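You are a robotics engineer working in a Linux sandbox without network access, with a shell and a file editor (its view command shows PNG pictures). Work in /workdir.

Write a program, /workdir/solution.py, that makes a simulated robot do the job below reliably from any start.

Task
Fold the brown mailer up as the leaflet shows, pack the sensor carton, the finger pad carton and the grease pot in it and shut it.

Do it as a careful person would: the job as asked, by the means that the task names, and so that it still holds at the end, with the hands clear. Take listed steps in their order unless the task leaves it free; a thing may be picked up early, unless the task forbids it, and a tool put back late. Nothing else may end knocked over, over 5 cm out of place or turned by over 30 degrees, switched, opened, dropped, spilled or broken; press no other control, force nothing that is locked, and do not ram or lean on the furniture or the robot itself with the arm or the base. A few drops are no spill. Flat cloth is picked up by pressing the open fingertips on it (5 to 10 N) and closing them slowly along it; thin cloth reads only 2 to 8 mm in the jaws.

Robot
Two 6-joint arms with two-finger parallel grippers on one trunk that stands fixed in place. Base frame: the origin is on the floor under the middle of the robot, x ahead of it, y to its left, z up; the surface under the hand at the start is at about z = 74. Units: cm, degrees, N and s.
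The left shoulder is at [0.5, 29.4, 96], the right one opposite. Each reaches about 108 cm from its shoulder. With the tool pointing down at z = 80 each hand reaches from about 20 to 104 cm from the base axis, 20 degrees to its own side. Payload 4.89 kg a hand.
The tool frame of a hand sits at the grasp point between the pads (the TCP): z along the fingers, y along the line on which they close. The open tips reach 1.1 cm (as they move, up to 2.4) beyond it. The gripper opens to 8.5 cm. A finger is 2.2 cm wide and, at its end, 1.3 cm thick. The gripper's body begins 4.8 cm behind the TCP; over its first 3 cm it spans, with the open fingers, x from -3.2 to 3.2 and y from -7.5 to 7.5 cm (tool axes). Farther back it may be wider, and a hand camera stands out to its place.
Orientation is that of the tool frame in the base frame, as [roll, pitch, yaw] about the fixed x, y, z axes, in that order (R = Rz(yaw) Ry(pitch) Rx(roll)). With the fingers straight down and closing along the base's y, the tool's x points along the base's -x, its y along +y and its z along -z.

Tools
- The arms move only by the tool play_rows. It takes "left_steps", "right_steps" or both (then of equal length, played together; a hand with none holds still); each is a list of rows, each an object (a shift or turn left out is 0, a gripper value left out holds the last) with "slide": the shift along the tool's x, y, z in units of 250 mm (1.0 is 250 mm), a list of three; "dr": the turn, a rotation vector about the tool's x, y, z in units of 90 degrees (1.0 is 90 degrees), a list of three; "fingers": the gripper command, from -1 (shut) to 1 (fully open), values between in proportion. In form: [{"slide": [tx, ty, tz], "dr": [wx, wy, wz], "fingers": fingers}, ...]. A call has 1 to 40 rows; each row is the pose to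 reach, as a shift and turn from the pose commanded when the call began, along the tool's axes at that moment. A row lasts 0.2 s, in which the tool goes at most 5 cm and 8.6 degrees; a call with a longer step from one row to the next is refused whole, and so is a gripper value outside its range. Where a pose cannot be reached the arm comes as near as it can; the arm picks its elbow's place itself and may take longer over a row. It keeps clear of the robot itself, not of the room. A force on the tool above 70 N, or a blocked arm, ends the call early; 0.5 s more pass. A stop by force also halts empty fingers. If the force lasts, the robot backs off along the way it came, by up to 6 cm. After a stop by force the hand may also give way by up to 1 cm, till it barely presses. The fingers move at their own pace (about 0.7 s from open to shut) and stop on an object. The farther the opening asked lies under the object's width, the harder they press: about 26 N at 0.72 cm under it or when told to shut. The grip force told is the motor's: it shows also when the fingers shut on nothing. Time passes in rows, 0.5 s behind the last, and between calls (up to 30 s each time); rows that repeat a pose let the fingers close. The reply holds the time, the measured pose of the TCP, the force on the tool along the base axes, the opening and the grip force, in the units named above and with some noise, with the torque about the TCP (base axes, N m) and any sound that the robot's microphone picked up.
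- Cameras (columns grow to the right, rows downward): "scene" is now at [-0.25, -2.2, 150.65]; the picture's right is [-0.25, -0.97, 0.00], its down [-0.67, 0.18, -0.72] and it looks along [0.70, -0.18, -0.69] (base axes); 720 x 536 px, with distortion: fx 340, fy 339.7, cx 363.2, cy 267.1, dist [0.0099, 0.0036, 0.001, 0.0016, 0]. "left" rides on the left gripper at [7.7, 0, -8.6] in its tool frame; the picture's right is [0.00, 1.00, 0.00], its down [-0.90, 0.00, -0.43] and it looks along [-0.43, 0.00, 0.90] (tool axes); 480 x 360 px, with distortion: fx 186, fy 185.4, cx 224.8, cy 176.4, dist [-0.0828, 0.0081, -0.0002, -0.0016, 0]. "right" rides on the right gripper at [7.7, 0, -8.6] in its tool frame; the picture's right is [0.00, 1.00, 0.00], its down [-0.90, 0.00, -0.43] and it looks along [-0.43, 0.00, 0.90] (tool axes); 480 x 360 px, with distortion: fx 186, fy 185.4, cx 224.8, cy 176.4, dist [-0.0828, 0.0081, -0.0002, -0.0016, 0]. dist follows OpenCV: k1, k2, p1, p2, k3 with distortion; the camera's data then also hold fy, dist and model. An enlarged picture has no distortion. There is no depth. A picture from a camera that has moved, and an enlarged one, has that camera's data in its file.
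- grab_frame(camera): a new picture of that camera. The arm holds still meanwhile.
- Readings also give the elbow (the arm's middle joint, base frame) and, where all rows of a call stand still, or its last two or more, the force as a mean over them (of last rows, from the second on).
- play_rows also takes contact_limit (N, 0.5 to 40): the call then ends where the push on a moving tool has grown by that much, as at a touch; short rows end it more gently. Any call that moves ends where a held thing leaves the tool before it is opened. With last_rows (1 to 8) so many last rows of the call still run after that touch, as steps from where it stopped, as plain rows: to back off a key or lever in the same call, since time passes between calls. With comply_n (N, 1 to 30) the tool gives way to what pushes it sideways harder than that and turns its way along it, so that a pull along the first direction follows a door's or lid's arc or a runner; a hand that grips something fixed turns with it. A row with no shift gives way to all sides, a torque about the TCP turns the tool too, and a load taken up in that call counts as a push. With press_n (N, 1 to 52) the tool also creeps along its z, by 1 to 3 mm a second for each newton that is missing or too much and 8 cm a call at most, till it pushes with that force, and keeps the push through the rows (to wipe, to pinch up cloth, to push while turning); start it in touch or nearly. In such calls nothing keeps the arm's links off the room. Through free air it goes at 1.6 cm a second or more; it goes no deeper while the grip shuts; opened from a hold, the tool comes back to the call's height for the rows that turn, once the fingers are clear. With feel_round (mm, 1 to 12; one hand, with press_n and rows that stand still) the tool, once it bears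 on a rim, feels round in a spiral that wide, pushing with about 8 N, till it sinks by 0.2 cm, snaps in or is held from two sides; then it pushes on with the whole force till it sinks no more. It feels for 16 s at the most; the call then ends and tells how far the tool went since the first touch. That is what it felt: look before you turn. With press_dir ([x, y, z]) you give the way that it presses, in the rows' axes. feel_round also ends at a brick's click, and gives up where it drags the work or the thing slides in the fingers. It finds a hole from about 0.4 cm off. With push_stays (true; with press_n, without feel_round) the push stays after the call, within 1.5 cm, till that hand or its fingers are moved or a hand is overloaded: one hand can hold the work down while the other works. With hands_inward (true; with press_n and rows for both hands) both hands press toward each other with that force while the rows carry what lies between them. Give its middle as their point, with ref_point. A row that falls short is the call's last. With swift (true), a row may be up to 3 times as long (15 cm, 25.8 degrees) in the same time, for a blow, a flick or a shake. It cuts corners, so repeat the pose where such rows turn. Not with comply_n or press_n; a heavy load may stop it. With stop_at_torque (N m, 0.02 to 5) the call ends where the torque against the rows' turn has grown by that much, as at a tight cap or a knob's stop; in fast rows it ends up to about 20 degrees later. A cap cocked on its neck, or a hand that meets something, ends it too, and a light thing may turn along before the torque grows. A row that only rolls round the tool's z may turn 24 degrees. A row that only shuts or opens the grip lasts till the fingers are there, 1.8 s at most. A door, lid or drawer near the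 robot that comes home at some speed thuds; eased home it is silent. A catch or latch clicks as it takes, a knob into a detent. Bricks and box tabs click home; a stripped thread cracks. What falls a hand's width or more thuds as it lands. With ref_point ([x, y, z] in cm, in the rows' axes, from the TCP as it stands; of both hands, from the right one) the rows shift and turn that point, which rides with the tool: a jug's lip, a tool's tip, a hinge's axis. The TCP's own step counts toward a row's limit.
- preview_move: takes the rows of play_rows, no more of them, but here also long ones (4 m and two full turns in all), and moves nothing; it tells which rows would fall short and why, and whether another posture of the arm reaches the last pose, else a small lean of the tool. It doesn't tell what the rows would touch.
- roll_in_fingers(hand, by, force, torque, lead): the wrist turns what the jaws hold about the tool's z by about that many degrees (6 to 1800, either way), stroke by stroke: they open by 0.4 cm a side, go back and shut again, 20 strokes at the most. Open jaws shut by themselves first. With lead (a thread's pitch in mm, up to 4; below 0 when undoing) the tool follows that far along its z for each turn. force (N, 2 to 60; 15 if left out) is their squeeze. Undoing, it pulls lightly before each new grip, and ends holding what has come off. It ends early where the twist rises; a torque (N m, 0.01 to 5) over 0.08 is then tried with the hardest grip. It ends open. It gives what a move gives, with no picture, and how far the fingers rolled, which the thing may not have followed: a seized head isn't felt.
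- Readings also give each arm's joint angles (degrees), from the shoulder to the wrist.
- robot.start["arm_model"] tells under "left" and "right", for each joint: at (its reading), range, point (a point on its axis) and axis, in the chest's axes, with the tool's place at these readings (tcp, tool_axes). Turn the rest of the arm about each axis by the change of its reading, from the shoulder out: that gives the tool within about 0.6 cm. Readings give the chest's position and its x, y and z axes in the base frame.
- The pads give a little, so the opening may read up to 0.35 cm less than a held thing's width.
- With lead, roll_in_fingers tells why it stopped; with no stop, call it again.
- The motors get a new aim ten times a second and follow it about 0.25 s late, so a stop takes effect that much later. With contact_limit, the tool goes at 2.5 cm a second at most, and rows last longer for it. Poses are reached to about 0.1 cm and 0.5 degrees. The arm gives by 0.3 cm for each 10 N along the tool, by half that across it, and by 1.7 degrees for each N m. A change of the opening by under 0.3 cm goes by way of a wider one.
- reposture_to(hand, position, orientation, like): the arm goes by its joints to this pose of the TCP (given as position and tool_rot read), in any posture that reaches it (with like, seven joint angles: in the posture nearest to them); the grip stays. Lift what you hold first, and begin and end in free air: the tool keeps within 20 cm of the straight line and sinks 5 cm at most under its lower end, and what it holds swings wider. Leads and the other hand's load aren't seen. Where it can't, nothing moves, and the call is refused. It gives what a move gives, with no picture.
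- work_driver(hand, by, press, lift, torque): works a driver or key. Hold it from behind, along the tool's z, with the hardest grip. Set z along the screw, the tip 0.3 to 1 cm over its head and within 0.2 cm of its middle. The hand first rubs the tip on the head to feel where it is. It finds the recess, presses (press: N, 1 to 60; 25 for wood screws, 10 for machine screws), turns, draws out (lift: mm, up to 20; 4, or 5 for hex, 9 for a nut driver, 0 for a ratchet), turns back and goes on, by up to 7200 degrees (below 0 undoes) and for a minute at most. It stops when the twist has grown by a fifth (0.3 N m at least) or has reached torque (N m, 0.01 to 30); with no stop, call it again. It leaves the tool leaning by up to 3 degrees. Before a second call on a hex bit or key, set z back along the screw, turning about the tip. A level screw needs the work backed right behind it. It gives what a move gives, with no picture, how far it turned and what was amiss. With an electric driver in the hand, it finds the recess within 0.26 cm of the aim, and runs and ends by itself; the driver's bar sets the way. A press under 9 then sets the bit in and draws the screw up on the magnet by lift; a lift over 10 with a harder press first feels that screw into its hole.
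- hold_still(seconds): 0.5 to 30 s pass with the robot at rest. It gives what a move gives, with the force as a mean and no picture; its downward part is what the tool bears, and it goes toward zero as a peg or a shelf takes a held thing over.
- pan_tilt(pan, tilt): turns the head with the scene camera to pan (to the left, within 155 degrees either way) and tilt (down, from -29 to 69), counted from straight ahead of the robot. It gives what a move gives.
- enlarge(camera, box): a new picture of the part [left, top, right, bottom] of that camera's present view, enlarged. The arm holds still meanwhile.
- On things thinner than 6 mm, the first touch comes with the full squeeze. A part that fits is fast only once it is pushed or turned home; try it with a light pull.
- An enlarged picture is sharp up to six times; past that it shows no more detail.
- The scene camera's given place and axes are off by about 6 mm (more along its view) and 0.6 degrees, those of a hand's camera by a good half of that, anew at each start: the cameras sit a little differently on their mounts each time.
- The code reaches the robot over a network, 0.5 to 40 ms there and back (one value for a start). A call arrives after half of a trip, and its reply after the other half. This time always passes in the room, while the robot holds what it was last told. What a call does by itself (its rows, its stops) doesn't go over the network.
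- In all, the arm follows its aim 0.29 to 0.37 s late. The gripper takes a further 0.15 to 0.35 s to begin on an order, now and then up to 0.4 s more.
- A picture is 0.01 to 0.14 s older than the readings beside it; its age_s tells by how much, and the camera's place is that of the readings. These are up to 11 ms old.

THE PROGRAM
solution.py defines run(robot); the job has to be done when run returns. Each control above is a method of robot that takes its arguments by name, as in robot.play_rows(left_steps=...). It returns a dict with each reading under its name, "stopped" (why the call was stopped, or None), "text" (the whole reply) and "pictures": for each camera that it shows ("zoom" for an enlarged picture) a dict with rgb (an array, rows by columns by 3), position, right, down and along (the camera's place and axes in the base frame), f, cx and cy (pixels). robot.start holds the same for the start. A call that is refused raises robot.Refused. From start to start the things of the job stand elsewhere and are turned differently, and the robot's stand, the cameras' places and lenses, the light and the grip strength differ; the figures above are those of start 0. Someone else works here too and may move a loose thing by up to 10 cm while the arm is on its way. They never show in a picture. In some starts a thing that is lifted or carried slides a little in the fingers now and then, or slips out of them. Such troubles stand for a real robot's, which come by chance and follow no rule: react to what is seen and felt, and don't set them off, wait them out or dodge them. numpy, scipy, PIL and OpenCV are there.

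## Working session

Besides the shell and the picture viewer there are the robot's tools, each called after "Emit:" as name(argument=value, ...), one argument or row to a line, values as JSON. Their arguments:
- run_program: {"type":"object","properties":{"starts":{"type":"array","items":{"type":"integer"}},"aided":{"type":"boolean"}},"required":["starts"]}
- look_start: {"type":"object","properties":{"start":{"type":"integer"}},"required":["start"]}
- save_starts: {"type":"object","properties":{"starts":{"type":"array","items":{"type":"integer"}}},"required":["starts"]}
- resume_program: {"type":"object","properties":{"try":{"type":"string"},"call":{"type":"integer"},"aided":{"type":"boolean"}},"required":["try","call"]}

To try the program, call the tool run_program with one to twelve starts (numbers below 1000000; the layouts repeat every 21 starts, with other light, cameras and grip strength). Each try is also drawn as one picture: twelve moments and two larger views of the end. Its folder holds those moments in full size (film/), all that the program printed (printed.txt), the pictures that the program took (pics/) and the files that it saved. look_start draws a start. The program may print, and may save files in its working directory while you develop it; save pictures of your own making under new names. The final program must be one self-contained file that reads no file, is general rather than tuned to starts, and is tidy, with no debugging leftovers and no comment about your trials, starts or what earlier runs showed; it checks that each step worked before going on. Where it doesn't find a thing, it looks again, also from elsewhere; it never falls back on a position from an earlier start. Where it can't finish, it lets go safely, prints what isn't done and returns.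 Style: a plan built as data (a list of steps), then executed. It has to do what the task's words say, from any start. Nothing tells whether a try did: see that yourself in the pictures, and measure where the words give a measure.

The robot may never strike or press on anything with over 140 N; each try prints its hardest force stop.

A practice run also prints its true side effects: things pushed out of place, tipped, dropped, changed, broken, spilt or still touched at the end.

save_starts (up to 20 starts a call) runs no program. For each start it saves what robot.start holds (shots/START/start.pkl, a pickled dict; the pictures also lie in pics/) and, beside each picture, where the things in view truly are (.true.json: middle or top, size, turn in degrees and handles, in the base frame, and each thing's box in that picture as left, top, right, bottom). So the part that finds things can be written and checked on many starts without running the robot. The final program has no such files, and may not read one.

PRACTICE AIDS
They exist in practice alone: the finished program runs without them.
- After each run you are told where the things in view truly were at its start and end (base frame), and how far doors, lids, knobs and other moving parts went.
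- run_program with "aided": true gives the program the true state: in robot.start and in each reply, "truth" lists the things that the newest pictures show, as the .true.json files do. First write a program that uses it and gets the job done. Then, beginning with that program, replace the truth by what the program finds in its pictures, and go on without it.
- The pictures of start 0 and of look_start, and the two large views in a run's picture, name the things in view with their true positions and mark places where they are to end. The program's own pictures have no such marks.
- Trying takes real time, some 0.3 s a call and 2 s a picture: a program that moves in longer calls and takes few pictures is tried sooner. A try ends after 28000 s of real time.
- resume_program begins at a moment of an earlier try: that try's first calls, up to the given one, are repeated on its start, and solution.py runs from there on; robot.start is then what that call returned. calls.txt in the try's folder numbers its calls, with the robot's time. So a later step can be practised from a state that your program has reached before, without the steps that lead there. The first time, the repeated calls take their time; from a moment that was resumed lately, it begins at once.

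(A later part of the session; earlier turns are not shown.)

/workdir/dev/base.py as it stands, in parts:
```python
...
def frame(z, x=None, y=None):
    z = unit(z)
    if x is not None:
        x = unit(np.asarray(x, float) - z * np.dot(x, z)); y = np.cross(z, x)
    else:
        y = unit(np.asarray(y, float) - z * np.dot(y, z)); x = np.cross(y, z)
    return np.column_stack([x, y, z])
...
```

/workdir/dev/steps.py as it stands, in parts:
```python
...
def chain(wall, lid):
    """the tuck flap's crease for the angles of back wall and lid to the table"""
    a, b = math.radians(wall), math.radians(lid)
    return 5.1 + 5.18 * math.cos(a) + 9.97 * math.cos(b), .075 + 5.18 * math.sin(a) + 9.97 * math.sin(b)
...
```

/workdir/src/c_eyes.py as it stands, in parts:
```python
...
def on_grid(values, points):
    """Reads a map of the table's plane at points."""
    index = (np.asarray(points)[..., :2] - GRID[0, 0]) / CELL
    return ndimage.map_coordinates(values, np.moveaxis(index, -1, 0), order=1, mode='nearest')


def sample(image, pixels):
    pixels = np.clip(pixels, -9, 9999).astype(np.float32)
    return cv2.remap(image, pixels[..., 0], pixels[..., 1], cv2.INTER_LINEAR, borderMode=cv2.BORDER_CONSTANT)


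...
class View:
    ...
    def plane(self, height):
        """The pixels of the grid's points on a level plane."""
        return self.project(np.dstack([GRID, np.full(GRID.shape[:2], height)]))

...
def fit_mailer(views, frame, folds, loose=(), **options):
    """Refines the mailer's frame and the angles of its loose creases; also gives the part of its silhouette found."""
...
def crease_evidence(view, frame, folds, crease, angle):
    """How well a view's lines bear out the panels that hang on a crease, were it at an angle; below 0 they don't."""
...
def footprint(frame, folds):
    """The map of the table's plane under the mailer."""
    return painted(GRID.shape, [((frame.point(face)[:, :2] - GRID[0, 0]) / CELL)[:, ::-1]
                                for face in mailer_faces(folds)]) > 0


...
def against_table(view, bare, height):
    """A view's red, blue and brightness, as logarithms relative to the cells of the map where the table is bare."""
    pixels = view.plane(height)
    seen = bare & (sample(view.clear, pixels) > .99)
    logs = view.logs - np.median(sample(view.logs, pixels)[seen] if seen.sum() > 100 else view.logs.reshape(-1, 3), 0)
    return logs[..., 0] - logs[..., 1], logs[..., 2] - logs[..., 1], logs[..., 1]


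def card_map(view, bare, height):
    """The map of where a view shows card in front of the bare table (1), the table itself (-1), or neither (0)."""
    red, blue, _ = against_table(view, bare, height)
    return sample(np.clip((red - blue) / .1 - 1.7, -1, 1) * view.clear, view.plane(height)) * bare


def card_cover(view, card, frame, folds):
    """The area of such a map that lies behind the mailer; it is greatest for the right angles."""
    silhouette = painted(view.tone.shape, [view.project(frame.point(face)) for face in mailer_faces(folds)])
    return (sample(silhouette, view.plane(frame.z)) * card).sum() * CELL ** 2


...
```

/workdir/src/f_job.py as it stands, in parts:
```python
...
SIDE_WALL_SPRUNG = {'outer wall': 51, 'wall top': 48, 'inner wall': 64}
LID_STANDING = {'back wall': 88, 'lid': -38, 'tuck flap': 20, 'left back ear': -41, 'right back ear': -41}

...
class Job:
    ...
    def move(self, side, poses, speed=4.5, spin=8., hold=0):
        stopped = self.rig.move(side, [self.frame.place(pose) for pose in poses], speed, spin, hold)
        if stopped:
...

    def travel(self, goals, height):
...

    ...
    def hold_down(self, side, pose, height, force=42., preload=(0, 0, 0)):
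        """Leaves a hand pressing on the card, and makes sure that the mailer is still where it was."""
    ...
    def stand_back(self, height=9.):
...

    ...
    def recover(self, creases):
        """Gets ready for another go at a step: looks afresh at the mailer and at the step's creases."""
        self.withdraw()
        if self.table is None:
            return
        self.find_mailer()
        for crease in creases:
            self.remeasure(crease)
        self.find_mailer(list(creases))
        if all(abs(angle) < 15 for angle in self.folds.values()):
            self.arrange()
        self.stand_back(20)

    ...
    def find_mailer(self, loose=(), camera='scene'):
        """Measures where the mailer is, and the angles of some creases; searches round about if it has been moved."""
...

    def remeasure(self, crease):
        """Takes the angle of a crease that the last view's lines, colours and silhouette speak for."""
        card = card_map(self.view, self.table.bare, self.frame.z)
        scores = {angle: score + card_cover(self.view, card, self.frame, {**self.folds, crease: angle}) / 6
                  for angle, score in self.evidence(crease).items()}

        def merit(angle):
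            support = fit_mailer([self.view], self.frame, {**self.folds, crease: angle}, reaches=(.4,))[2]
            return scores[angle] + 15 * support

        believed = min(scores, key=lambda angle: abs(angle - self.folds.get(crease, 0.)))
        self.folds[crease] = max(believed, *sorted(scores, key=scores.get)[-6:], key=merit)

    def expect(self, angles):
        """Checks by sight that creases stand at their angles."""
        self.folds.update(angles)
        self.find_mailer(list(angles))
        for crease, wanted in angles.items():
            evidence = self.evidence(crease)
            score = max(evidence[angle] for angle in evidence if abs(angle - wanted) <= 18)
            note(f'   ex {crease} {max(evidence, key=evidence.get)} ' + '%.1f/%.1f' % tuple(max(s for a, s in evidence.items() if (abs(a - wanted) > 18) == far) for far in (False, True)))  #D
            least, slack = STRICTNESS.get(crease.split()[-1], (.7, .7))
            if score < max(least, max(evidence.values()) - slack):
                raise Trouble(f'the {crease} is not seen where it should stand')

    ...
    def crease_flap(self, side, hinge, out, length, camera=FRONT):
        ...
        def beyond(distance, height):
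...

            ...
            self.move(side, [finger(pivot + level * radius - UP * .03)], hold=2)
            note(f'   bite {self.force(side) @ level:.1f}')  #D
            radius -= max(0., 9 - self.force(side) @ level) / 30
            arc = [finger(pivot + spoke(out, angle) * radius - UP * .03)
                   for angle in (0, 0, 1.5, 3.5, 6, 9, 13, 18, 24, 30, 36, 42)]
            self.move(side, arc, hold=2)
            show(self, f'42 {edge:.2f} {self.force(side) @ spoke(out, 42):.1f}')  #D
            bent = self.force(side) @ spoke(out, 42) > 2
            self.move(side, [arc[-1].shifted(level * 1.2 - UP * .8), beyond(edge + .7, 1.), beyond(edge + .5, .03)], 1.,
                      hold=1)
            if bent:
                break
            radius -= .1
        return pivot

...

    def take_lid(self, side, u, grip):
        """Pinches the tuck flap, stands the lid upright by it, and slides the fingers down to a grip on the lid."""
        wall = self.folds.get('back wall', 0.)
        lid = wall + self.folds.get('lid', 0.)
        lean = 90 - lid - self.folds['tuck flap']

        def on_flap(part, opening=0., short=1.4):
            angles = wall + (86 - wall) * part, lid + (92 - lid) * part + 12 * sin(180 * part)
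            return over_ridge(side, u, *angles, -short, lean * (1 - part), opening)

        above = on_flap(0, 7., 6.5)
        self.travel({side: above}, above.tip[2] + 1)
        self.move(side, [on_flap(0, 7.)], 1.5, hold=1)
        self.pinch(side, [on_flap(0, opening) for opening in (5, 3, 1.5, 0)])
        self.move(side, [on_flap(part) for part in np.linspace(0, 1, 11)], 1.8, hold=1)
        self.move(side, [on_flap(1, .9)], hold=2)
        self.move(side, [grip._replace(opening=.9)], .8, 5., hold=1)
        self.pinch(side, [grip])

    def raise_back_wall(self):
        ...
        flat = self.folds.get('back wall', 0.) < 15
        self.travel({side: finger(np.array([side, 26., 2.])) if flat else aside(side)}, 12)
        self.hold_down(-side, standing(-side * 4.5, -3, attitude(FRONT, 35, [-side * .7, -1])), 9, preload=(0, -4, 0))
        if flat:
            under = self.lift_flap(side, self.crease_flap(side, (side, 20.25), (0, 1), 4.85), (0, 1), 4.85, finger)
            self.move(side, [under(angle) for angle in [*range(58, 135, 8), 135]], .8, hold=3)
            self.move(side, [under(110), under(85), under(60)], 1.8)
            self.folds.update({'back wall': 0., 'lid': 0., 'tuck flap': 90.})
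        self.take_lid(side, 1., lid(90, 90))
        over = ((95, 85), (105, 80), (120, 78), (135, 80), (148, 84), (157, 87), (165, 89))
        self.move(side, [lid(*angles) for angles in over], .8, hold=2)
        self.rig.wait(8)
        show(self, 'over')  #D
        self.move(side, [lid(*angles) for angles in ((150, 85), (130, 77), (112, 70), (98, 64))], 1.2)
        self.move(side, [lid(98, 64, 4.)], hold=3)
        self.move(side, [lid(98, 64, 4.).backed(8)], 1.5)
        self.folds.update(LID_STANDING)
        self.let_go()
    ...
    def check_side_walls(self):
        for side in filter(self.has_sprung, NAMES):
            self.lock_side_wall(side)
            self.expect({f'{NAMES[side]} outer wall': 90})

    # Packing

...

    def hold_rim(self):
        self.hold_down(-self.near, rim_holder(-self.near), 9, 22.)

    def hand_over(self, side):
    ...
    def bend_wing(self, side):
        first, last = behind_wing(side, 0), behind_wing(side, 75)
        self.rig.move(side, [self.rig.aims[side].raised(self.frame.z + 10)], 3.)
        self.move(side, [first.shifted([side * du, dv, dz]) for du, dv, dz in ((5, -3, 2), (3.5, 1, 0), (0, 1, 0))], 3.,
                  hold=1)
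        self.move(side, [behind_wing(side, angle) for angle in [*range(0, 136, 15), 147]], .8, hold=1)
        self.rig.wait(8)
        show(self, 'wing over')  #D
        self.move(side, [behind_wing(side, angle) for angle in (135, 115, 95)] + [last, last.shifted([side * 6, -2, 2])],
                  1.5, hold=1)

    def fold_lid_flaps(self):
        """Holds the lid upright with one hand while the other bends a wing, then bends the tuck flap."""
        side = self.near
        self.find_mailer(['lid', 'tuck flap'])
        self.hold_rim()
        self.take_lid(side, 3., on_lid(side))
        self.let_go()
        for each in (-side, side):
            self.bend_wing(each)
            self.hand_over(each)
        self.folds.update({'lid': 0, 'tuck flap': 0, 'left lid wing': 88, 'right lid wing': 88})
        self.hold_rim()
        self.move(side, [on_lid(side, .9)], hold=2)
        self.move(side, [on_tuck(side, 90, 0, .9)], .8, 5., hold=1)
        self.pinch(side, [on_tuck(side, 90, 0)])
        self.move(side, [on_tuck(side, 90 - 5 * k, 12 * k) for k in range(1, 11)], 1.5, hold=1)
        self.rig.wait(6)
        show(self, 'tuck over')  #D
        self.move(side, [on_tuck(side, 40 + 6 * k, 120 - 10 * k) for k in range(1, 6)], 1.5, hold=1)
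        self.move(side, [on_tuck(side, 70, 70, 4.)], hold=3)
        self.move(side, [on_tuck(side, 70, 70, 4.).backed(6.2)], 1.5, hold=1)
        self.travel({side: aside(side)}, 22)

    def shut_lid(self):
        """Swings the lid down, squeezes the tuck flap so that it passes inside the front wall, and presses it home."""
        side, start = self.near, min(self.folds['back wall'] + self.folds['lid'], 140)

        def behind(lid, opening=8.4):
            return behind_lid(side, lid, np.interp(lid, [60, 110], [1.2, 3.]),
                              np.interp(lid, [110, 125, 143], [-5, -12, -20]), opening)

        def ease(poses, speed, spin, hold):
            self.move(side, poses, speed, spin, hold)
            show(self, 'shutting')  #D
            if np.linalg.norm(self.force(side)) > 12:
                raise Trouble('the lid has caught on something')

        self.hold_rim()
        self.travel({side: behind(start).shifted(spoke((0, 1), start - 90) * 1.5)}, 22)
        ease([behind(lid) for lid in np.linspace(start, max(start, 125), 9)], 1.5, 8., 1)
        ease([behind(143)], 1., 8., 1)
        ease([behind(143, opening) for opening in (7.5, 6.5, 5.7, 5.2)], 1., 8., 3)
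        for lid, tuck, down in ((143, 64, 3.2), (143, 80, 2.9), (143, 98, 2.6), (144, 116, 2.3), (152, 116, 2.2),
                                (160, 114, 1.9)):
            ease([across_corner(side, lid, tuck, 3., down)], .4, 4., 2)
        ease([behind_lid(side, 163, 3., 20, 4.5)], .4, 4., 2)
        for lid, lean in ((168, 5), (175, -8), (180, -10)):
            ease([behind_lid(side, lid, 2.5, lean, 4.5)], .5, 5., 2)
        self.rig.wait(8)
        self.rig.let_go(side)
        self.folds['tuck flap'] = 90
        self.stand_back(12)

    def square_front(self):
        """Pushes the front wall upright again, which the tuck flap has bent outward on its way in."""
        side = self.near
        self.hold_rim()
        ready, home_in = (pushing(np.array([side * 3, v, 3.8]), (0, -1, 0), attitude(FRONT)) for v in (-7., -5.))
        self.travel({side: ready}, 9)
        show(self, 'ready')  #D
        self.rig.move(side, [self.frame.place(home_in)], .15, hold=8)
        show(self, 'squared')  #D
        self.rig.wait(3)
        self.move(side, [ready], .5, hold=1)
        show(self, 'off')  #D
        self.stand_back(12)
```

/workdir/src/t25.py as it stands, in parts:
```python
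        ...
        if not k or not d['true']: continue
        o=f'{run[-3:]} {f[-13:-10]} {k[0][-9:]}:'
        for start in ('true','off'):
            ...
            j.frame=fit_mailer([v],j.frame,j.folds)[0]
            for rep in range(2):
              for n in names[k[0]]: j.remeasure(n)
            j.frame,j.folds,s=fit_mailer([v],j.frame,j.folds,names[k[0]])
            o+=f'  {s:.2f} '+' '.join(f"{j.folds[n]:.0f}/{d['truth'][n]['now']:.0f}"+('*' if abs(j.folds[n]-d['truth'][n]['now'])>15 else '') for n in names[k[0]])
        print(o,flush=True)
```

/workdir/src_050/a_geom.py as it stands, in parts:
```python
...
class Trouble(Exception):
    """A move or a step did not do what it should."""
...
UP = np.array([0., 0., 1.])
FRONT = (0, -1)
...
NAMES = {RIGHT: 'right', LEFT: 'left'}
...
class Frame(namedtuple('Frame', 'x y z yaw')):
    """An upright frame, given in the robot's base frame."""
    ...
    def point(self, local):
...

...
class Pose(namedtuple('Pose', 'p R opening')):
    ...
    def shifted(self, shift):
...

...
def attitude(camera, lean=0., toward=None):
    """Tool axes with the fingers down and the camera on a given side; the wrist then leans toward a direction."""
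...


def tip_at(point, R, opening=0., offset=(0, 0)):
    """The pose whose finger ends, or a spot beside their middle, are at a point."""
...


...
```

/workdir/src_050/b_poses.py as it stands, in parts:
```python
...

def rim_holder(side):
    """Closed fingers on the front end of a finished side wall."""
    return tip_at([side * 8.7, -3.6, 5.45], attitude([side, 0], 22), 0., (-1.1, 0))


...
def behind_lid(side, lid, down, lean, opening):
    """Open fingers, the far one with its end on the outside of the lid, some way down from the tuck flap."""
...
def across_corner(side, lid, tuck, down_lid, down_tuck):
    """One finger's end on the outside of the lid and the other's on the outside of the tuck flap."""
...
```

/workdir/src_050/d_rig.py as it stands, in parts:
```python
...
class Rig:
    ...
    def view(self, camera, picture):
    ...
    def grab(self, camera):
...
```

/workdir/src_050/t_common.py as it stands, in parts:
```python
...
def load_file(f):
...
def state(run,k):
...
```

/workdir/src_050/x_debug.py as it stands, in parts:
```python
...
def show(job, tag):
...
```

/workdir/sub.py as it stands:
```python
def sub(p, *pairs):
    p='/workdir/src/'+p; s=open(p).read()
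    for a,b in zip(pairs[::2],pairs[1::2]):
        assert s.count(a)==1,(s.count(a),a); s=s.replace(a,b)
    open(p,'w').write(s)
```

View /workdir/v.png

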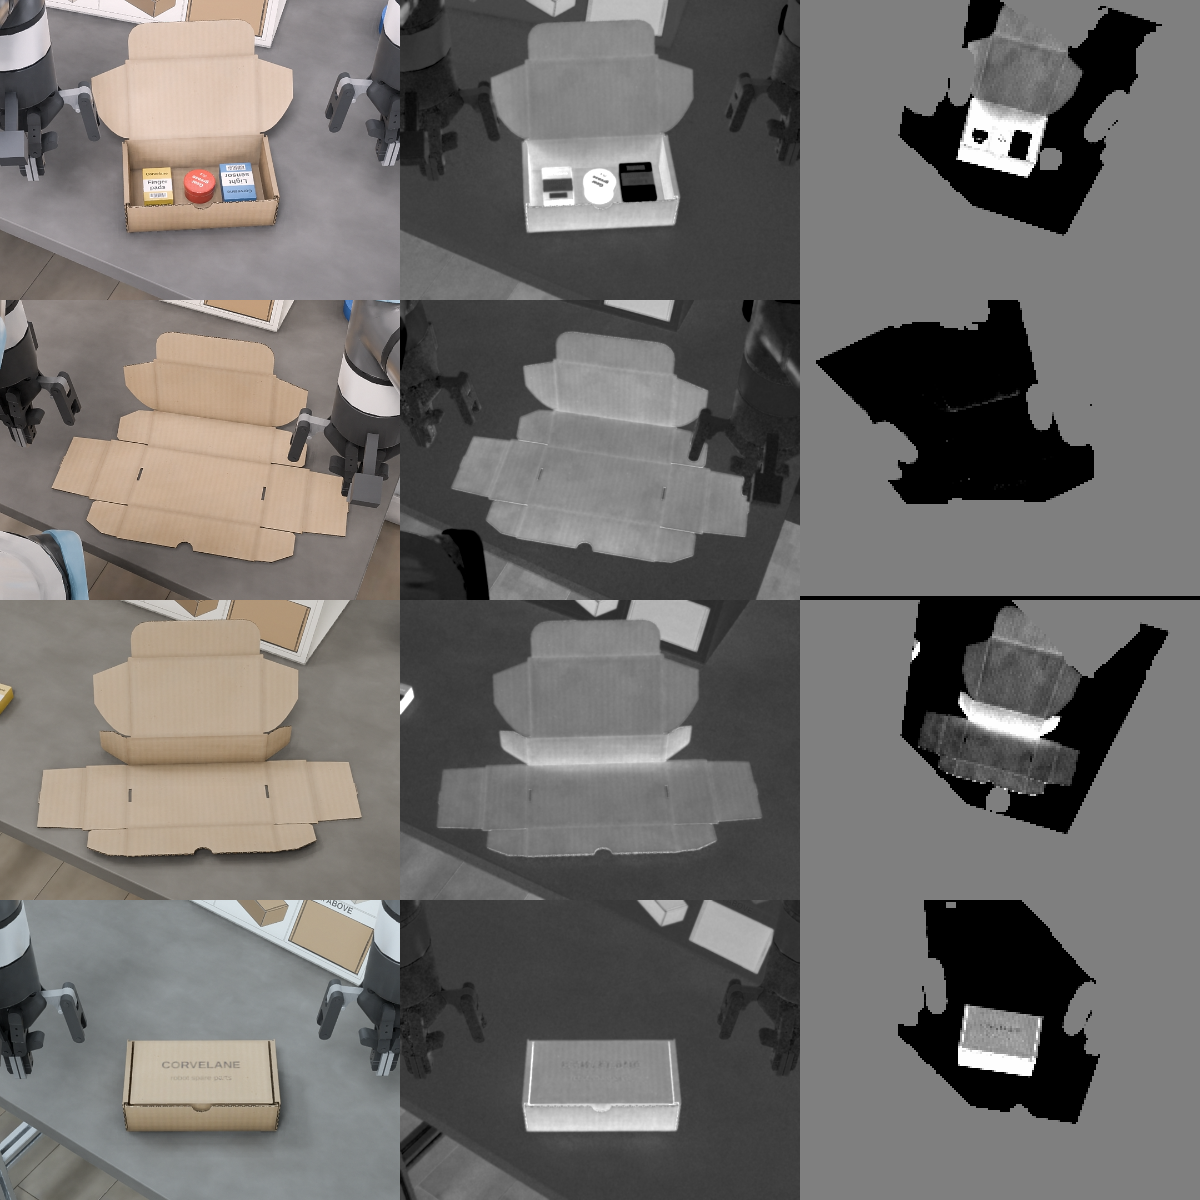

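```bash
cd /workdir; python3 - <<'EOF'
from sub import sub
sub('c_eyes.py', '''def card_map(view, bare, height):
    """The map of where a view shows card in front of the bare table (1), the table itself (-1), or neither (0)."""
    red, blue, _ = against_table(view, bare, height)
    return sample(np.clip((red - blue) / .1 - 1.7, -1, 1) * view.clear, view.plane(height)) * bare
''','''def card_map(view, bare, frame):
    """The map of where a view shows card in front of the bare table (1), the table itself (-1), or neither (0)."""
    red, blue, _ = against_table(view, bare & ~footprint(frame, {}), frame.z)
    return sample(np.clip((red - blue) / .03 - 2.3, -1, 1) * view.clear, view.plane(frame.z)) * bare
''')
sub('f_job.py','card_map(self.view, self.table.bare, self.frame.z)','card_map(self.view, self.table.bare, self.frame)')
EOF
(for i in 0 1 2; do timeout 560 ./ot t25.py $i > /tmp/o$i.txt 2>&1 & done; wait); cat /tmp/o?.txt | grep -c .; cat /tmp/o?.txt | grep -E '\*|Error|line'
```

```text
96
168 117  the back:  0.94 94/90 -41/-35 25/22  0.74 20/90* 52/-35* 2/22*
168 344 d the lid:  0.90 -49/-37 -2/22*  0.84 -25/-37 -32/22*
168 388 d the lid:  0.98 -20/-19 63/64  0.85 6/-19* 1/64*
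171 105  the back:  0.96 94/90 -44/-36 25/20  0.74 27/90* 51/-36* -9/20*
171 358 d the lid:  0.88 -48/-36 -3/21*  0.87 -38/-36 10/21
171 402 d the lid:  0.98 -28/-19 69/63  0.85 -0/-19* 11/63*
176 092  the back:  1.00 94/91 -44/-37 24/21  0.78 28/91* 50/-37* -9/21*
176 326 d the lid:  0.89 -48/-37 -6/21*  0.89 -39/-37 12/21
176 370 d the lid:  0.96 -27/-18 68/63  0.93 6/-18* -10/63*
176 391 shut the:  1.00 106/89*  1.00 106/89*
182 092  the back:  0.97 95/91 -40/-35 23/21  0.69 4/91* 62/-35* 3/21*
182 349 d the lid:  0.95 -29/-19 62/64  0.72 12/-19* 2/64*
169 101  the back:  0.93 94/90 -47/-33 -10/20*  0.72 23/90* 51/-33* -2/20*
169 321 d the lid:  0.84 -42/-35 -6/20*  0.84 -43/-35 17/20
169 365 d the lid:  0.98 -36/-19* 78/64  0.81 -1/-19* 14/64*
169 387 shut the:  1.00 112/90*  1.00 112/90*
172 093  the back:  0.95 94/91 -44/-37 -16/20*  0.72 25/91* 51/-37* -7/20*
172 326 d the lid:  0.85 -46/-37 8/21  0.83 -35/-37 -19/21*
172 370 d the lid:  1.00 -19/-18 61/64  0.94 7/-18* -0/64*
179 131  the back:  0.85 105/34* -53/54* 33/-8*  0.76 82/34* -2/54* 6/-8
179 132  the back:  0.84 105/34* -53/54* 33/-8*  0.75 80/34* 1/54* 5/-8
179 136  the back:  0.78 105/34* -53/54* 33/-8*  0.76 67/34* 18/54* -1/-8
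179 137  the back:  0.91 31/34 58/54 -9/-8  0.76 68/34* 18/54* -1/-8
179 160  the back:  0.82 105/32* -43/58* -54/-8*  0.75 81/32* 3/58* 3/-8
179 161  the back:  0.86 109/32* -57/58* 36/-8*  0.75 86/32* -5/58* 7/-8*
179 165  the back:  0.75 101/32* -34/58* 21/-8*  0.71 84/32* -3/58* 7/-8
179 166  the back:  0.91 28/32 63/58 -8/-8  0.71 84/32* -3/58* 7/-8
179 188  the back:  0.81 105/31* -44/58* -54/-8*  0.76 82/31* 1/58* 3/-8
179 189  the back:  0.80 106/31* -44/58* -53/-8*  0.74 85/31* -4/58* 7/-8*
179 193  the back:  0.74 101/31* -34/58* 21/-8*  0.70 84/31* -4/58* 8/-8*
179 194  the back:  0.91 27/31 63/58 -8/-8  0.71 84/31* -4/58* 7/-8*
179 216  the back:  0.82 107/31* -49/59* 30/-8*  0.76 83/31* 0/59* 5/-8
179 217  the back:  0.79 107/31* -48/59* 29/-8*  0.75 81/31* 2/59* 4/-8
170 083  the back:  0.98 95/90 -41/-33 23/20  0.73 16/90* 57/-33* -1/20*
170 304 d the lid:  0.86 -50/-35 2/20*  0.84 -47/-35 15/20
170 348 d the lid:  1.00 -30/-17 69/63  0.68 16/-17* -8/63*
170 369 shut the:  1.00 80/61*  1.00 80/61*
173 082  the back:  0.97 94/90 -42/-36 24/20  0.71 14/90* 54/-36* 2/20*
173 314 d the lid:  0.86 -46/-36 16/21  0.80 -30/-36 -28/21*
173 358 d the lid:  1.00 -26/-19 64/63  0.94 2/-19* 2/63*
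180 071  the back:  0.99 95/91 -42/-34 26/21  0.72 16/91* 53/-34* 6/21
180 299 d the lid:  0.86 -47/-36 -2/21*  0.85 -50/-36 15/21
180 343 d the lid:  0.97 -31/-20 69/63  0.79 -2/-20* 11/63*
188 104  the back:  0.95 94/91 -40/-35 22/20  0.72 13/91* 56/-35* 4/20*
188 335 d the lid:  0.89 -48/-37 -6/21*  0.91 -50/-37 16/21
188 379 d the lid:  0.98 -19/-20 58/64  0.88 4/-20* 2/64*
```

```bash
cd /workdir; python3 - <<'EOF'
from sub import sub
import re
s=open('src/f_job.py').read()
a=s.index('    def remeasure(self, crease):'); b=s.index('    def expect(self')
s=s[:a]+'''    def remeasure(self, *chain):
        """Takes those angles of a chain of creases that the last view's lines, colours and silhouette speak for."""
        card = card_map(self.view, self.table.bare, self.frame)

        def merit(frame, folds, support=0.):
            lines = crease_evidence(self.view, frame, folds, chain[0], folds[chain[0]])
            return lines + card_cover(self.view, card, frame, folds) / 6 + 15 * support

        trials = [{**self.folds, **dict(zip(chain, angles))}
                  for angles in itertools.product(range(-50, 111, 5 * len(chain)), repeat=len(chain))]
        trials.sort(key=lambda folds: merit(self.frame, folds))
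        fits = [fit_mailer([self.view], self.frame, folds, chain) for folds in (self.folds, *trials[-10:])]
        self.folds = max(fits, key=lambda fit: merit(*fit))[1]

'''+s[b:]
open('src/f_job.py','w').write(s)
sub('f_job.py','''        for crease in creases:
            self.remeasure(crease)
''','''        for crease in creases:
            self.remeasure(*CHAINS.get(crease, [crease]))
''','''LID_STANDING =''','''CHAINS = {'back wall': ('back wall', 'lid'), 'lid': ('lid', 'tuck flap')}  # creases that are best measured together
LID_STANDING =''')
EOF
sed -i "s/            for rep in range(2):/            for rep in range(1):/; s/for n in names\[k\[0\]\]: j.remeasure(n)/for n in names[k[0]][:2]: j.remeasure(*CHAINS.get(n,[n]))/; s/print(o,flush=True)/print(o,round(time.time()-t0),flush=True)/; s/        o=f'{run/        t0=time.time(); o=f'{run/" src/t25.py
(for i in 0 1; do timeout 570 ./ot t25.py $i > /tmp/o$i.txt 2>&1 & done; wait); cat /tmp/o[01].txt | grep -c .; cat /tmp/o[01].txt | grep -E '\*|Error|line'
```

```text
44
168 344 d the lid:  0.90 -51/-37 22/22  0.85 -43/-37 -14/22* 30
168 388 d the lid:  1.00 -25/-19 81/64*  1.00 -25/-19 78/64 30
171 149 the front:  0.93 52/95*  0.93 52/95* 7
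171 358 d the lid:  0.87 -45/-36 -10/21*  0.88 -43/-36 -13/21* 38
176 326 d the lid:  0.89 -46/-37 -10/21*  0.90 -45/-37 -11/21* 34
169 101  the back:  0.92 94/90 -40/-33 -21/20*  0.92 94/90 -43/-33 -17/20* 47
169 321 d the lid:  0.84 -43/-35 -4/20*  0.84 -42/-35 -7/20* 30
169 365 d the lid:  0.98 -40/-19* 82/64*  0.98 -40/-19* 82/64* 31
179 131  the back:  0.85 56/34* 34/54* -75/-8*  0.94 30/34 59/54 -9/-8 57
179 132  the back:  0.85 50/34* 40/54 -8/-8  0.92 30/34 59/54 -9/-8 57
179 136  the back:  0.85 50/34* 40/54 -9/-8  0.92 31/34 58/54 -10/-8 55
```

```bash
cd /workdir; python3 - <<'EOF'
from sub import sub
s=open('src/f_job.py').read(); o=open('src_050/f_job.py').read()
a=s.index('    def remeasure(self, *chain):'); b=s.index('    def expect(self')
old=o[o.index('    def remeasure(self, crease):'):o.index('    def expect(self')]
s=s[:a]+old+'''    def recognise_lid(self):
        """Takes that posture of the back wall, the lid and the tuck flap which the last view speaks for."""
        card = card_map(self.view, self.table.bare, self.frame)
        fits = [fit_mailer([self.view], self.frame, {**self.folds, **dict(zip(LID_CREASES, angles))}, LID_CREASES)
                for angles in LID_POSTURES]
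        note('   lid', *[f'{card_cover(self.view, card, *fit[:2]):.0f}/{fit[2]:.2f}' for fit in fits])  #D
        self.folds = max(fits, key=lambda fit: card_cover(self.view, card, *fit[:2]) + 90 * fit[2])[1]

'''+s[b:]
open('src/f_job.py','w').write(s)
sub('f_job.py','''        for crease in creases:
            self.remeasure(*CHAINS.get(crease, [crease]))
''','''        if 'lid' in creases:
            self.recognise_lid()
        for crease in creases:
            if crease not in LID_CREASES:
                self.remeasure(crease)
''','''CHAINS = {'back wall': ('back wall', 'lid'), 'lid': ('lid', 'tuck flap')}  # creases that are best measured together
''','''LID_CREASES = ('back wall', 'lid', 'tuck flap')
LID_POSTURES = ((0, 0, 0), (0, 0, 45), (0, 0, 90), (32, 57, -8), (90, -36, 20), (90, -10, 20), (90, -20, 64),
                (90, 20, 64), (90, 54, 64), (90, 90, 90))
''')
EOF
cat > src/t25.py <<'EOF'
class J(Job):
    def __init__(s): pass
def note(*a): N[:]=a
N=[]
part=int(sys.argv[1])
for run in sorted(glob.glob('/workdir/runs/050*'))[part::2]:
    st,T=state(run.split('/')[-1],4)
    for f in sorted(glob.glob(run+'/view_*_scene.pkl')):
        v=load_file(f); d=v.d; step=d['step']
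        if not step.startswith(('raise the back','fold the lid','shut the','check the cam')) or not d['true']: continue
        o=f'{run[-3:]} {f[-13:-10]} {step[:12]}:'
        j=J(); j.view=v; j.table=T; j.frame=Frame(*d['frame']); j.folds=dict(d['folds'])
        j.frame=fit_mailer([v],j.frame,j.folds)[0]
        j.recognise_lid()
        a=np.cumsum([j.folds[n] for n in LID_CREASES]); b=np.cumsum([d['truth'][n]['now'] for n in LID_CREASES])
        print(o,' '.join(f'{x:.0f}/{y:.0f}'+'*'*int(abs(x-y)>12) for x,y in zip(a,b)), *(N if abs(a-b).max()>12 else []),flush=True)
EOF
(for i in 0 1; do timeout 570 ./ot t25.py $i > /tmp/o$i.txt 2>&1 & done; wait); cat /tmp/o[01].txt | grep -v 'check the.* -\?[0-9]/-\?0 -\?[0-9]/-\?0 -\?[0-9]/-\?0$'
```

```text
168 117 raise the ba: 94/90 53/55 78/77
168 344 fold the lid: 88/85 40/49 70/71
168 388 fold the lid: 92/92 73/72 137/136
168 409 shut the lid: 93/92 154/181* 218/271*    lid 65/0.63 17/0.63 40/0.64 -118/0.67 -135/0.66 -127/0.67 -79/0.65 85/0.64 296/1.00 296/1.00
170 083 raise the ba: 93/90 59/57 77/77
170 304 fold the lid: 87/84 49/50 71/70
170 348 fold the lid: 89/87 69/70 134/133
170 369 shut the lid: 90/87 145/148 209/195*    lid 61/0.59 16/0.59 36/0.60 -165/0.63 -179/0.63 -50/0.67 39/0.62 80/0.64 279/1.00 278/1.00
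172 093 raise the ba: 92/91 61/54 75/74
172 326 fold the lid: 86/84 39/47 62/68
172 370 fold the lid: 94/92 75/74 138/137
172 392 shut the lid: 93/92 139/182* 203/271*    lid 62/0.60 15/0.60 37/0.61 -100/0.65 -140/0.65 -109/0.66 -101/0.63 149/0.66 295/1.00 295/1.00
176 092 raise the ba: 94/91 51/54 75/74
176 326 fold the lid: 87/86 35/48* 64/69    lid 499/0.72 546/0.72 526/0.72 777/0.83 792/0.99 793/0.88 650/0.83 625/0.67 204/0.63 181/0.54
176 370 fold the lid: 85/88 69/70 139/132
176 391 shut the lid: 94/88 144/177* 208/267*    lid 78/0.62 30/0.62 47/0.63 -128/0.65 -193/0.64 -132/0.66 -74/0.66 190/0.70 288/1.00 287/1.00
180 071 raise the ba: 95/91 53/56 78/77
180 299 fold the lid: 88/85 42/50 70/71
180 343 fold the lid: 89/88 68/68 133/131
180 364 shut the lid: 93/88 153/177* 216/267*    lid 52/0.53 5/0.53 29/0.53 -142/0.56 -166/0.56 -147/0.58 24/0.57 73/0.58 296/0.97 293/0.94
185 093 raise the ba: 96/92 56/57 77/78
185 322 fold the lid: 87/85 49/48 69/69
185 361 fold the lid: 89/88 79/79 100/100
185 362 fold the lid: 35/88* 97/79* 88/100*    lid 505/0.75 499/0.76 534/0.79 551/0.88 424/0.72 548/0.86 544/0.82 453/0.69 195/0.78 210/0.78
185 364 fold the lid: 36/88* 97/79* 88/100    lid 501/0.74 495/0.76 512/0.75 550/0.89 429/0.72 547/0.87 543/0.82 453/0.69 192/0.77 208/0.78
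185 372 fold the lid: 36/88* 97/79* 88/100*    lid 503/0.75 497/0.75 515/0.75 551/0.89 434/0.72 549/0.87 544/0.82 454/0.70 195/0.78 208/0.78
185 373 fold the lid: 36/88* 97/79* 88/100    lid 504/0.75 498/0.76 533/0.78 551/0.88 422/0.72 548/0.86 543/0.83 455/0.70 194/0.78 209/0.78
185 375 fold the lid: 36/88* 97/79* 88/100    lid 502/0.75 495/0.76 514/0.74 550/0.89 430/0.72 548/0.86 543/0.82 463/0.70 192/0.77 208/0.78
185 385 fold the lid: 36/88* 97/79* 88/100    lid 504/0.75 498/0.76 515/0.75 552/0.89 432/0.72 550/0.87 545/0.82 456/0.69 195/0.78 210/0.78
185 386 fold the lid: 35/88* 97/79* 88/100    lid 505/0.75 500/0.77 535/0.78 552/0.88 419/0.72 549/0.86 544/0.83 455/0.69 194/0.78 209/0.78
185 388 fold the lid: 36/88* 97/79* 89/100    lid 503/0.75 497/0.76 514/0.74 552/0.89 433/0.72 549/0.87 545/0.82 456/0.69 194/0.77 209/0.78
169 101 raise the ba: 92/90 64/57 78/77
169 321 fold the lid: 87/85 40/50 64/71
169 365 fold the lid: 85/88 66/69 140/133
169 387 shut the lid: 92/88 153/178* 217/268*    lid 48/0.62 -14/0.63 -11/0.63 -120/0.61 -140/0.62 -62/0.70 -56/0.66 92/0.65 304/1.00 303/1.00
171 105 raise the ba: 92/90 60/55 76/75
171 358 fold the lid: 88/85 39/49 66/70
171 402 fold the lid: 89/89 69/70 136/133
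171 423 shut the lid: 93/89 153/179* 217/268*    lid 73/0.63 -45/0.63 46/0.64 -96/0.67 -139/0.64 -102/0.66 -49/0.64 88/0.65 292/1.00 291/1.00
173 082 raise the ba: 93/90 59/55 77/75
173 314 fold the lid: 87/85 40/48 68/70
173 358 fold the lid: 90/88 70/69 133/132
173 379 shut the lid: 93/88 143/178* 207/268*    lid 73/0.60 -28/0.61 46/0.60 -109/0.65 -171/0.63 -79/0.67 -52/0.65 145/0.68 291/1.00 291/1.00
179 131 raise the ba: 29/34 89/88 79/80
179 132 raise the ba: 30/34 89/88 79/80
179 136 raise the ba: 31/34 89/88 79/80
179 137 raise the ba: 30/34 89/88 79/80
179 160 raise the ba: 28/32 91/90 82/82
179 161 raise the ba: 28/32 91/90 82/82
179 165 raise the ba: 29/32 91/90 81/82
179 166 raise the ba: 29/32 91/90 81/82
179 188 raise the ba: 27/31 91/90 82/82
179 189 raise the ba: 28/31 91/90 82/82
179 193 raise the ba: 28/31 91/90 81/82
179 194 raise the ba: 29/31 91/90 81/82
179 216 raise the ba: 27/31 91/90 82/82
179 217 raise the ba: 27/31 91/90 82/82
182 092 raise the ba: 94/91 55/56 77/77
182 305 fold the lid: 89/86 48/49 72/71
182 349 fold the lid: 89/86 69/66 129/131
182 372 shut the lid: 91/86 155/177* 219/265*    lid -25/0.65 -21/0.66 12/0.65 -94/0.68 -165/0.67 -87/0.69 31/0.65 132/0.63 286/1.00 285/1.00
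188 104 raise the ba: 94/91 55/56 77/76
188 335 fold the lid: 89/86 42/49 70/69
188 379 fold the lid: 95/92 74/72 133/136
188 400 shut the lid: 93/92 157/180* 221/271*    lid 97/0.64 -38/0.64 68/0.64 -87/0.69 -120/0.67 -95/0.69 -49/0.66 183/0.63 283/1.00 283/1.00
```

```bash
cd /workdir; python3 - <<'EOF'
from sub import sub
sub('f_job.py','''LID_POSTURES = ((0, 0, 0), (0, 0, 45), (0, 0, 90), (32, 57, -8), (90, -36, 20), (90, -10, 20), (90, -20, 64),
                (90, 20, 64), (90, 54, 64), (90, 90, 90))
''','''RISING_LID = ((0, 0, 0), (0, 0, 45), (0, 0, 90), (32, 57, -8), (90, -36, 20))  # where these three may come to rest
CLOSING_LID = ((86, -36, 20), (88, -10, 20), (88, -20, 64), (88, 20, 64), (88, 54, 64), (90, 90, 90))
''','''    def recognise_lid(self):''','''    def recognise_lid(self, postures):''','for angles in LID_POSTURES]','for angles in postures]',
'''            self.recognise_lid()
''','''            self.recognise_lid(RISING_LID if 'back wall' in creases else CLOSING_LID)
''','''            self.expect({f'{NAMES[side]} outer wall': 90})
''','''            self.expect({f'{NAMES[side]} outer wall': 90})
        self.folds.update(zip(LID_CREASES, CLOSING_LID[0]))
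''','''        self.find_mailer(['lid', 'tuck flap'])
        self.hold_rim()
''','''        self.find_mailer()
        self.hold_rim(.4)
''',''''right lid wing': 88})
        self.hold_rim()
''',''''right lid wing': 88})
        self.hold_rim(.5)
''','''    def hold_rim(self):
        self.hold_down(-self.near, rim_holder(-self.near), 9, 22.)
''','''    def hold_rim(self, overhang=0.):
        self.hold_down(-self.near, rim_holder(-self.near, overhang), 9, 22.)
''',
'[*range(0, 136, 15), 147]','[*range(0, 136, 15), 151]',
'''            self.move(side, [arc[-1].shifted(level * 1.2 - UP * .8), beyond(edge + .7, 1.), beyond(edge + .5, .03)], 1.,
                      hold=1)
            if bent:
                break
''','''            self.move(side, [arc[-1].shifted(level * 1.2 - UP * .8), beyond(edge + .7, 1.), beyond(edge + .6, .3)], 1.,
                      hold=1)
            if bent:
                break
            self.move(side, [beyond(edge + .5, .03)], .15, hold=1)
''',
'''    def take_lid(self, side, u, grip):
        """Pinches the tuck flap, stands the lid upright by it, and slides the fingers down to a grip on the lid."""
''','''    def take_lid(self, side, u, grip, to_wall=86.):
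        """Pinches the tuck flap, stands the lid upright by it, and slides the fingers down to a grip on the lid."""
''','angles = wall + (86 - wall) * part,','angles = wall + (to_wall - wall) * part,',
'''        self.move(side, [on_flap(1, .9)], hold=2)
''','''        show(self, 'upright')  #D
        self.move(side, [on_flap(1, .9)], hold=2)
        show(self, 'opened')  #D
''',
'''        self.take_lid(side, 1., lid(90, 90))
        over = (''','''        if self.folds['lid'] < 25:
            self.take_lid(side, 1., lid(90, 90))
        else:
            buckled = self.folds['back wall']
            self.take_lid(side, 1., lid(buckled, 90), buckled)
            self.move(side, [lid(wall, 90) for wall in np.linspace(buckled, 90, 6)], .8, hold=2)
            show(self, 'unbuckled')  #D
        over = (''',
'''                                (160, 114, 1.9)):
            ease([across_corner(side, lid, tuck, 3., down)], .4, 4., 2)
        ease([behind_lid(side, 163, 3., 20, 4.5)], .4, 4., 2)
        for lid, lean in ((168, 5), (175, -8), (180, -10)):''','''                                (160, 114, 1.9), (165, 109, 1.7)):
            ease([across_corner(side, lid, tuck, 3., down)], .4, 4., 2)
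        for lid, lean in ((167, 20), (171, 5), (176, -8), (180, -10)):''',
'''        self.folds['tuck flap'] = 90
        self.stand_back(12)
''','''        self.stand_back(12)
        self.check_lid()

    def check_lid(self):
        """Looks at the lid from one side, since the head sees a lid that is ajar within the outline of a shut one."""
        self.folds.update(zip(LID_CREASES, CLOSING_LID[-1]))
        self.find_mailer()
        side = max(NAMES, key=lambda each: on_grid(self.table.room, [self.frame.point([-each * 22, 0, 0])]))
        self.travel({side: tip_at([side * 13, 2, 13], attitude(FRONT, 25, [side, 0]))}, 14)
        view = self.rig.grab(NAMES[side])
        self.stand_back(14)
        card = card_map(view, self.table.bare, self.frame)
        covers = {lid: card_cover(view, card, self.frame, {**self.folds, 'lid': lid}) for lid in range(30, 91, 5)}
        note('   covers', side, *[f'{c:.0f}' for c in covers.values()])  #D
        if max(covers.values()) > covers[90] + 15:
            raise Trouble('the lid has sprung open again')
''')
sub('b_poses.py','''def rim_holder(side):
    """Closed fingers on the front end of a finished side wall."""
    return tip_at([side * 8.7, -3.6, 5.45], attitude([side, 0], 22), 0., (-1.1, 0))''','''def rim_holder(side, overhang):
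    """Closed fingers on the front end of a finished side wall; with no overhang the lid's wing passes them."""
    return tip_at([side * (8.7 - overhang), -3.6, 5.45 + overhang * .4], attitude([side, 0], 22), 0., (-1.1, 0))''')
EOF
grep -n "rim_holder" src/*.py; ./build resume=050_start179:4 until=4
```

```text
src/b_poses.py:38:def rim_holder(side, overhang):
src/f_job.py:737:        self.hold_down(-self.near, rim_holder(-self.near, overhang), 9, 22.)
try 050_start179 call 98
2063 lines
```

Emit:
resume_program(
  try="050_start179",
  call=98,
  aided=true,
)

```text
start 179: the program ran to its end; ended at 361 s after 57 calls; force stops 2, the hardest at 70 N; side effects: none; picture: runs/051_start179/film.png
truly, at the start (base frame, cm): brown mailer middle [60.6, 52.3, 74.1], turned 95.0 degrees; sensor carton middle [54.8, 79.3, 75.1], turned 178.0 degrees; brown mailer inside top [60.2, 52.2, 74.2], turned 95.0 degrees; finger pad carton middle [44.1, 76.5, 75.0], turned -173.0 degrees; grease pot middle [56.7, 16.7, 75.2], turned 169.0 degrees; brown mailer lid middle [45.4, 51.0, 74.1], turned to -0.0 degrees (shut 90.0, open 0.0); brown mailer tuck flap middle [38.2, 50.5, 74.1], turned to -0.0 degrees (shut 90.0, open 0.0); brown mailer back wall middle [53.0, 51.6, 74.1], turned to -0.0 degrees (shut 90.0, open 0.0); brown mailer right lid wing middle [44.4, 61.2, 74.1], turned to 0.0 degrees (shut 90.0, open 0.0); brown mailer left lid wing middle [46.1, 40.9, 74.1], turned to 0.0 degrees (shut 90.0, open 0.0); brown mailer right back ear middle [52.3, 62.7, 74.1], turned to 0.0 degrees (shut 90.0, open 0.0); brown mailer left back ear middle [54.0, 40.6, 74.1], turned to 0.0 degrees (shut 90.0, open 0.0); brown mailer right outer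 wall middle [59.7, 63.9, 74.1], turned to -0.0 degrees (shut 90.0, open 0.0); brown mailer left outer wall middle [61.6, 40.6, 74.1], turned to -0.0 degrees (shut 90.0, open 0.0); brown mailer right wall top middle [59.5, 66.7, 74.1], turned to -0.0 degrees (shut 90.0, open 0.0); brown mailer left wall top middle [61.8, 37.8, 74.1], turned to -0.0 degrees (shut 90.0, open 0.0)
truly, at the end (base frame, cm): brown mailer middle [47.1, 28.9, 74.1], turned -74.0 degrees; sensor carton middle [54.8, 79.3, 75.1], turned 178.0 degrees; brown mailer inside top [47.5, 29.0, 74.2], turned -74.0 degrees; finger pad carton middle [44.1, 76.5, 75.0], turned -173.0 degrees; grease pot middle [78.2, 13.5, 75.2], turned 167.0 degrees; brown mailer left lid wing middle [52.0, 40.9, 83.6], turned to 0.3 degrees (shut 90.0, open 0.0); brown mailer tuck flap middle [57.9, 32.0, 89.8], turned to 20.2 degrees (shut 90.0, open 0.0); brown mailer lid middle [54.8, 31.1, 83.5], turned to -31.8 degrees (shut 90.0, open 0.0); brown mailer left back ear middle [50.2, 40.9, 76.5], turned to -30.8 degrees (shut 90.0, open 0.0); brown mailer left inner wall middle [42.3, 45.5, 74.2], turned to -0.0 degrees (shut 90.0, open 0.0); brown mailer left wall top middle [43.1, 42.8, 74.1], turned to 1.1 degrees (shut 90.0, open 0.0); brown mailer left outer wall middle [43.8, 40.1, 74.1], turned to 0.0 degrees (shut 90.0, open 0.0); brown mailer back wall middle [52.1, 30.3, 76.7], turned to 88.4 degrees (shut 90.0, open 0.0); brown mailer left front ear middle [36.8, 37.4, 74.2], turned to 0.3 degrees (shut 90.0, open 0.0); brown mailer right lid wing middle [57.7, 21.3, 83.6], turned to 0.3 degrees (shut 90.0, open 0.0); brown mailer front wall middle [39.7, 26.7, 74.2], turned to 1.3 degrees (shut 90.0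, open 0.0)
truly, parts that move: brown mailer lid turns from 90 (shut) to 0 (open) degrees: -0 at the start, -68.2 to 8.2 on the way, -31.8 at the end; brown mailer tuck flap turns from 90 (shut) to 0 (open) degrees: -0 at the start, -1.5 to 137.4 on the way, 20.2 at the end; brown mailer back wall turns from 90 (shut) to 0 (open) degrees: -0 at the start, -0 to 156.9 on the way, 88.4 at the end; brown mailer right lid wing turns from 90 (shut) to 0 (open) degrees: 0 at the start, 0 to 0.3 on the way, 0.3 at the end; brown mailer left lid wing turns from 90 (shut) to 0 (open) degrees: 0 at the start, 0 to 0.3 on the way, 0.3 at the end; brown mailer right back ear turns from 90 (shut) to 0 (open) degrees: 0 at the start, -57.4 to 0.6 on the way, -30.8 at the end; brown mailer left back ear turns from 90 (shut) to 0 (open) degrees: 0 at the start, -30.8 to 0.4 on the way, -30.8 at the end; brown mailer right outer wall turns from 90 (shut) to 0 (open) degrees: -0 at the start, -0.1 to 0.2 on the way, 0.1 at the end
Trying to raise the back wall: the mailer has been moved.
The mailer is folded, packed and shut.
```

```bash
cd /workdir; ls runs | tail -1; ./sec $(ls runs | tail -1) 4 5 160; ./build resume=050_start170:18
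```

```text
051_start179
103 held 0.16 0.60 rF[2 -4 44] e[-2.34 2.26 -14.0]|104 held 0.47 2.19|TROUBLE the mailer has been moved ['raise_back_wall:1589', 'hold_down:1138']|104 failed|108 found 1.00 rF[0 -0 1] e[0.05 0.00 -0.1]| lid 969/1.00 955/0.89 962/0.92 839/0.59 734/0.56|109 found 1.00 -0 -1 e[0.06 0.00 -0.1]|111 found 1.00 e[0.09 -0.00 -0.0]|#116 stop: row 5 (left hand): the held thing left the tool; the commanded p|117 slid e[0.11 0.18 0.3]|119 found 1.00 e[0.03 -0.09 -0.2]|125 held 1.00 0.19 rF[3 -5 43]| feel 0.05/0 0.04/0 -0.01/0| bite 9.1|131 42 -0.13 5.1 lF[-3 5 2] TF=42|134 50 lF[0 4 1] L=4|139 pinched lF[0 -5 2] lo0.20 L=-0 TF=89|140 upright rF[1 -3 43] lF[3 1 -0] BW=84 L=8 TF=-2|141 opened lF[-0 1 4] BW=81 TF=13|143 pinched lo0.20 BW=86 L=5 TF=0|145 over BW=157 L=-68 RBE=-57|152 found 0.93 92 -37 rF[-0 -0 0] lF[-1 0 0] LBE=-31 e[0.01 0.00 -0.1]| ex back wall 90 6.7/4.4| ex lid -40 5.0/3.4|155 end BW=88 L=-32 TF=20|
try 050_start170 call 348
2063 lines
```

```bash
cd /workdir; ./sec 050_start179 0 4 200; cat runs/051_start179/log.txt | head -8 | cut -c1-200; sed -n '96,106p' runs/051_start179/calls.txt; grep -c . runs/051_start179/calls.txt; cat runs/051_start179/printed.txt | head
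```

```text
survey (47.0 29.0 -75.0) [0.96, 0.96, 0.96]|6 survey e[-0.10 2.71 0.3]|#8 sight g left 0.93 (57.2 17.0 2.3) e[0.47 0.30 0]|11 gripped 3.98|13 set down 3.98 0.00|#16 sight g left 0.95 (78.6 13.8 7.5) e[0.42 0.27 0]|19 found 0.99 e[0.33 2.48 0.4]|#25 stop: row 6 (left hand): the held thing left the tool; the commanded p|26 slid e[-4.09 11.02 64.9]|30 found 0.77 e[-2.17 -0.08 0.2]|33 found 0.80 e[-2.22 -0.15 -0.0]|#37 stop: row 7 (left hand): the held thing left the tool; the commanded p|#38 stop: row 15 (left hand): the force on the tool passed its limit at 70|39 slid e[-1.51 2.63 12.7]|42 found 0.89 e[-2.32 -0.65 -0.2]|45 found 0.87 e[-2.36 -0.67 -0.1]|#50 stop: row 5 (left hand): the held thing left the tool; the commanded p|51 slid e[-1.17 1.04 10.4]|53 found 0.67 e[-0.48 -0.56 -0.7]|56 found 1.00 e[-1.27 -1.92 -0.1]|#61 stop: row 4 (left hand): the held thing left the tool; the commanded p|62 slid e[-1.30 -1.60 0.7]|64 found 0.71 e[-0.39 -0.63 -0.3]|67 found 0.99 e[-0.91 -2.05 0.1]|#72 stop: row 5 (left hand): the held thing left the tool; the commanded p|73 slid e[-0.83 -1.95 1.0]|75 found 0.64 e[-0.51 -0.59 0.1]|77 found 0.60 e[-0.56 -0.73 -0.8]|#82 stop: row 4 (left hand): the held thing left the tool; the commanded p|83 slid e[-0.51 -0.30 -0.9]|85 found 0.73 e[-0.31 -0.58 -0.4]|98 calibrated 0.99 [-0.43 1.02 -0.14 -0.27 -0.47 0.19 0.38 -0.11 0.78 0.18 -0.47 0.17| -0.29 -0.2 -1.12 0.09 -0.32 0.12] e[0.03 -0.00 -0.1]|
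== 4 raise the back wall at call 98
#103 223s held 0.16 0.60 rF[2 -4 44] e[-2.34 2.26 -14.0]
#104 223s held 0.47 2.19
TROUBLE the mailer has been moved ['raise_back_wall:1589', 'hold_down:1138']
#104 223s failed
#108 234s found 1.00  rF[0 -0 1] e[0.05 0.00 -0.1]
   lid 969/1.00 955/0.89 962/0.92 839/0.59 734/0.56
#109 234s found 1.00 -0 -1 e[0.06 0.00 -0.1]
96 210.6 s play_rows
97 210.6 s grab_frame
98 210.7 s enlarge
99 214.6 s play_rows
100 217.3 s play_rows
101 220.6 s play_rows
102 222.8 s play_rows
103 222.8 s grab_frame
104 223.2 s enlarge
105 226.3 s play_rows
106 227.9 s play_rows
155
Trying to raise the back wall: the mailer has been moved.
The mailer is folded, packed and shut.
```

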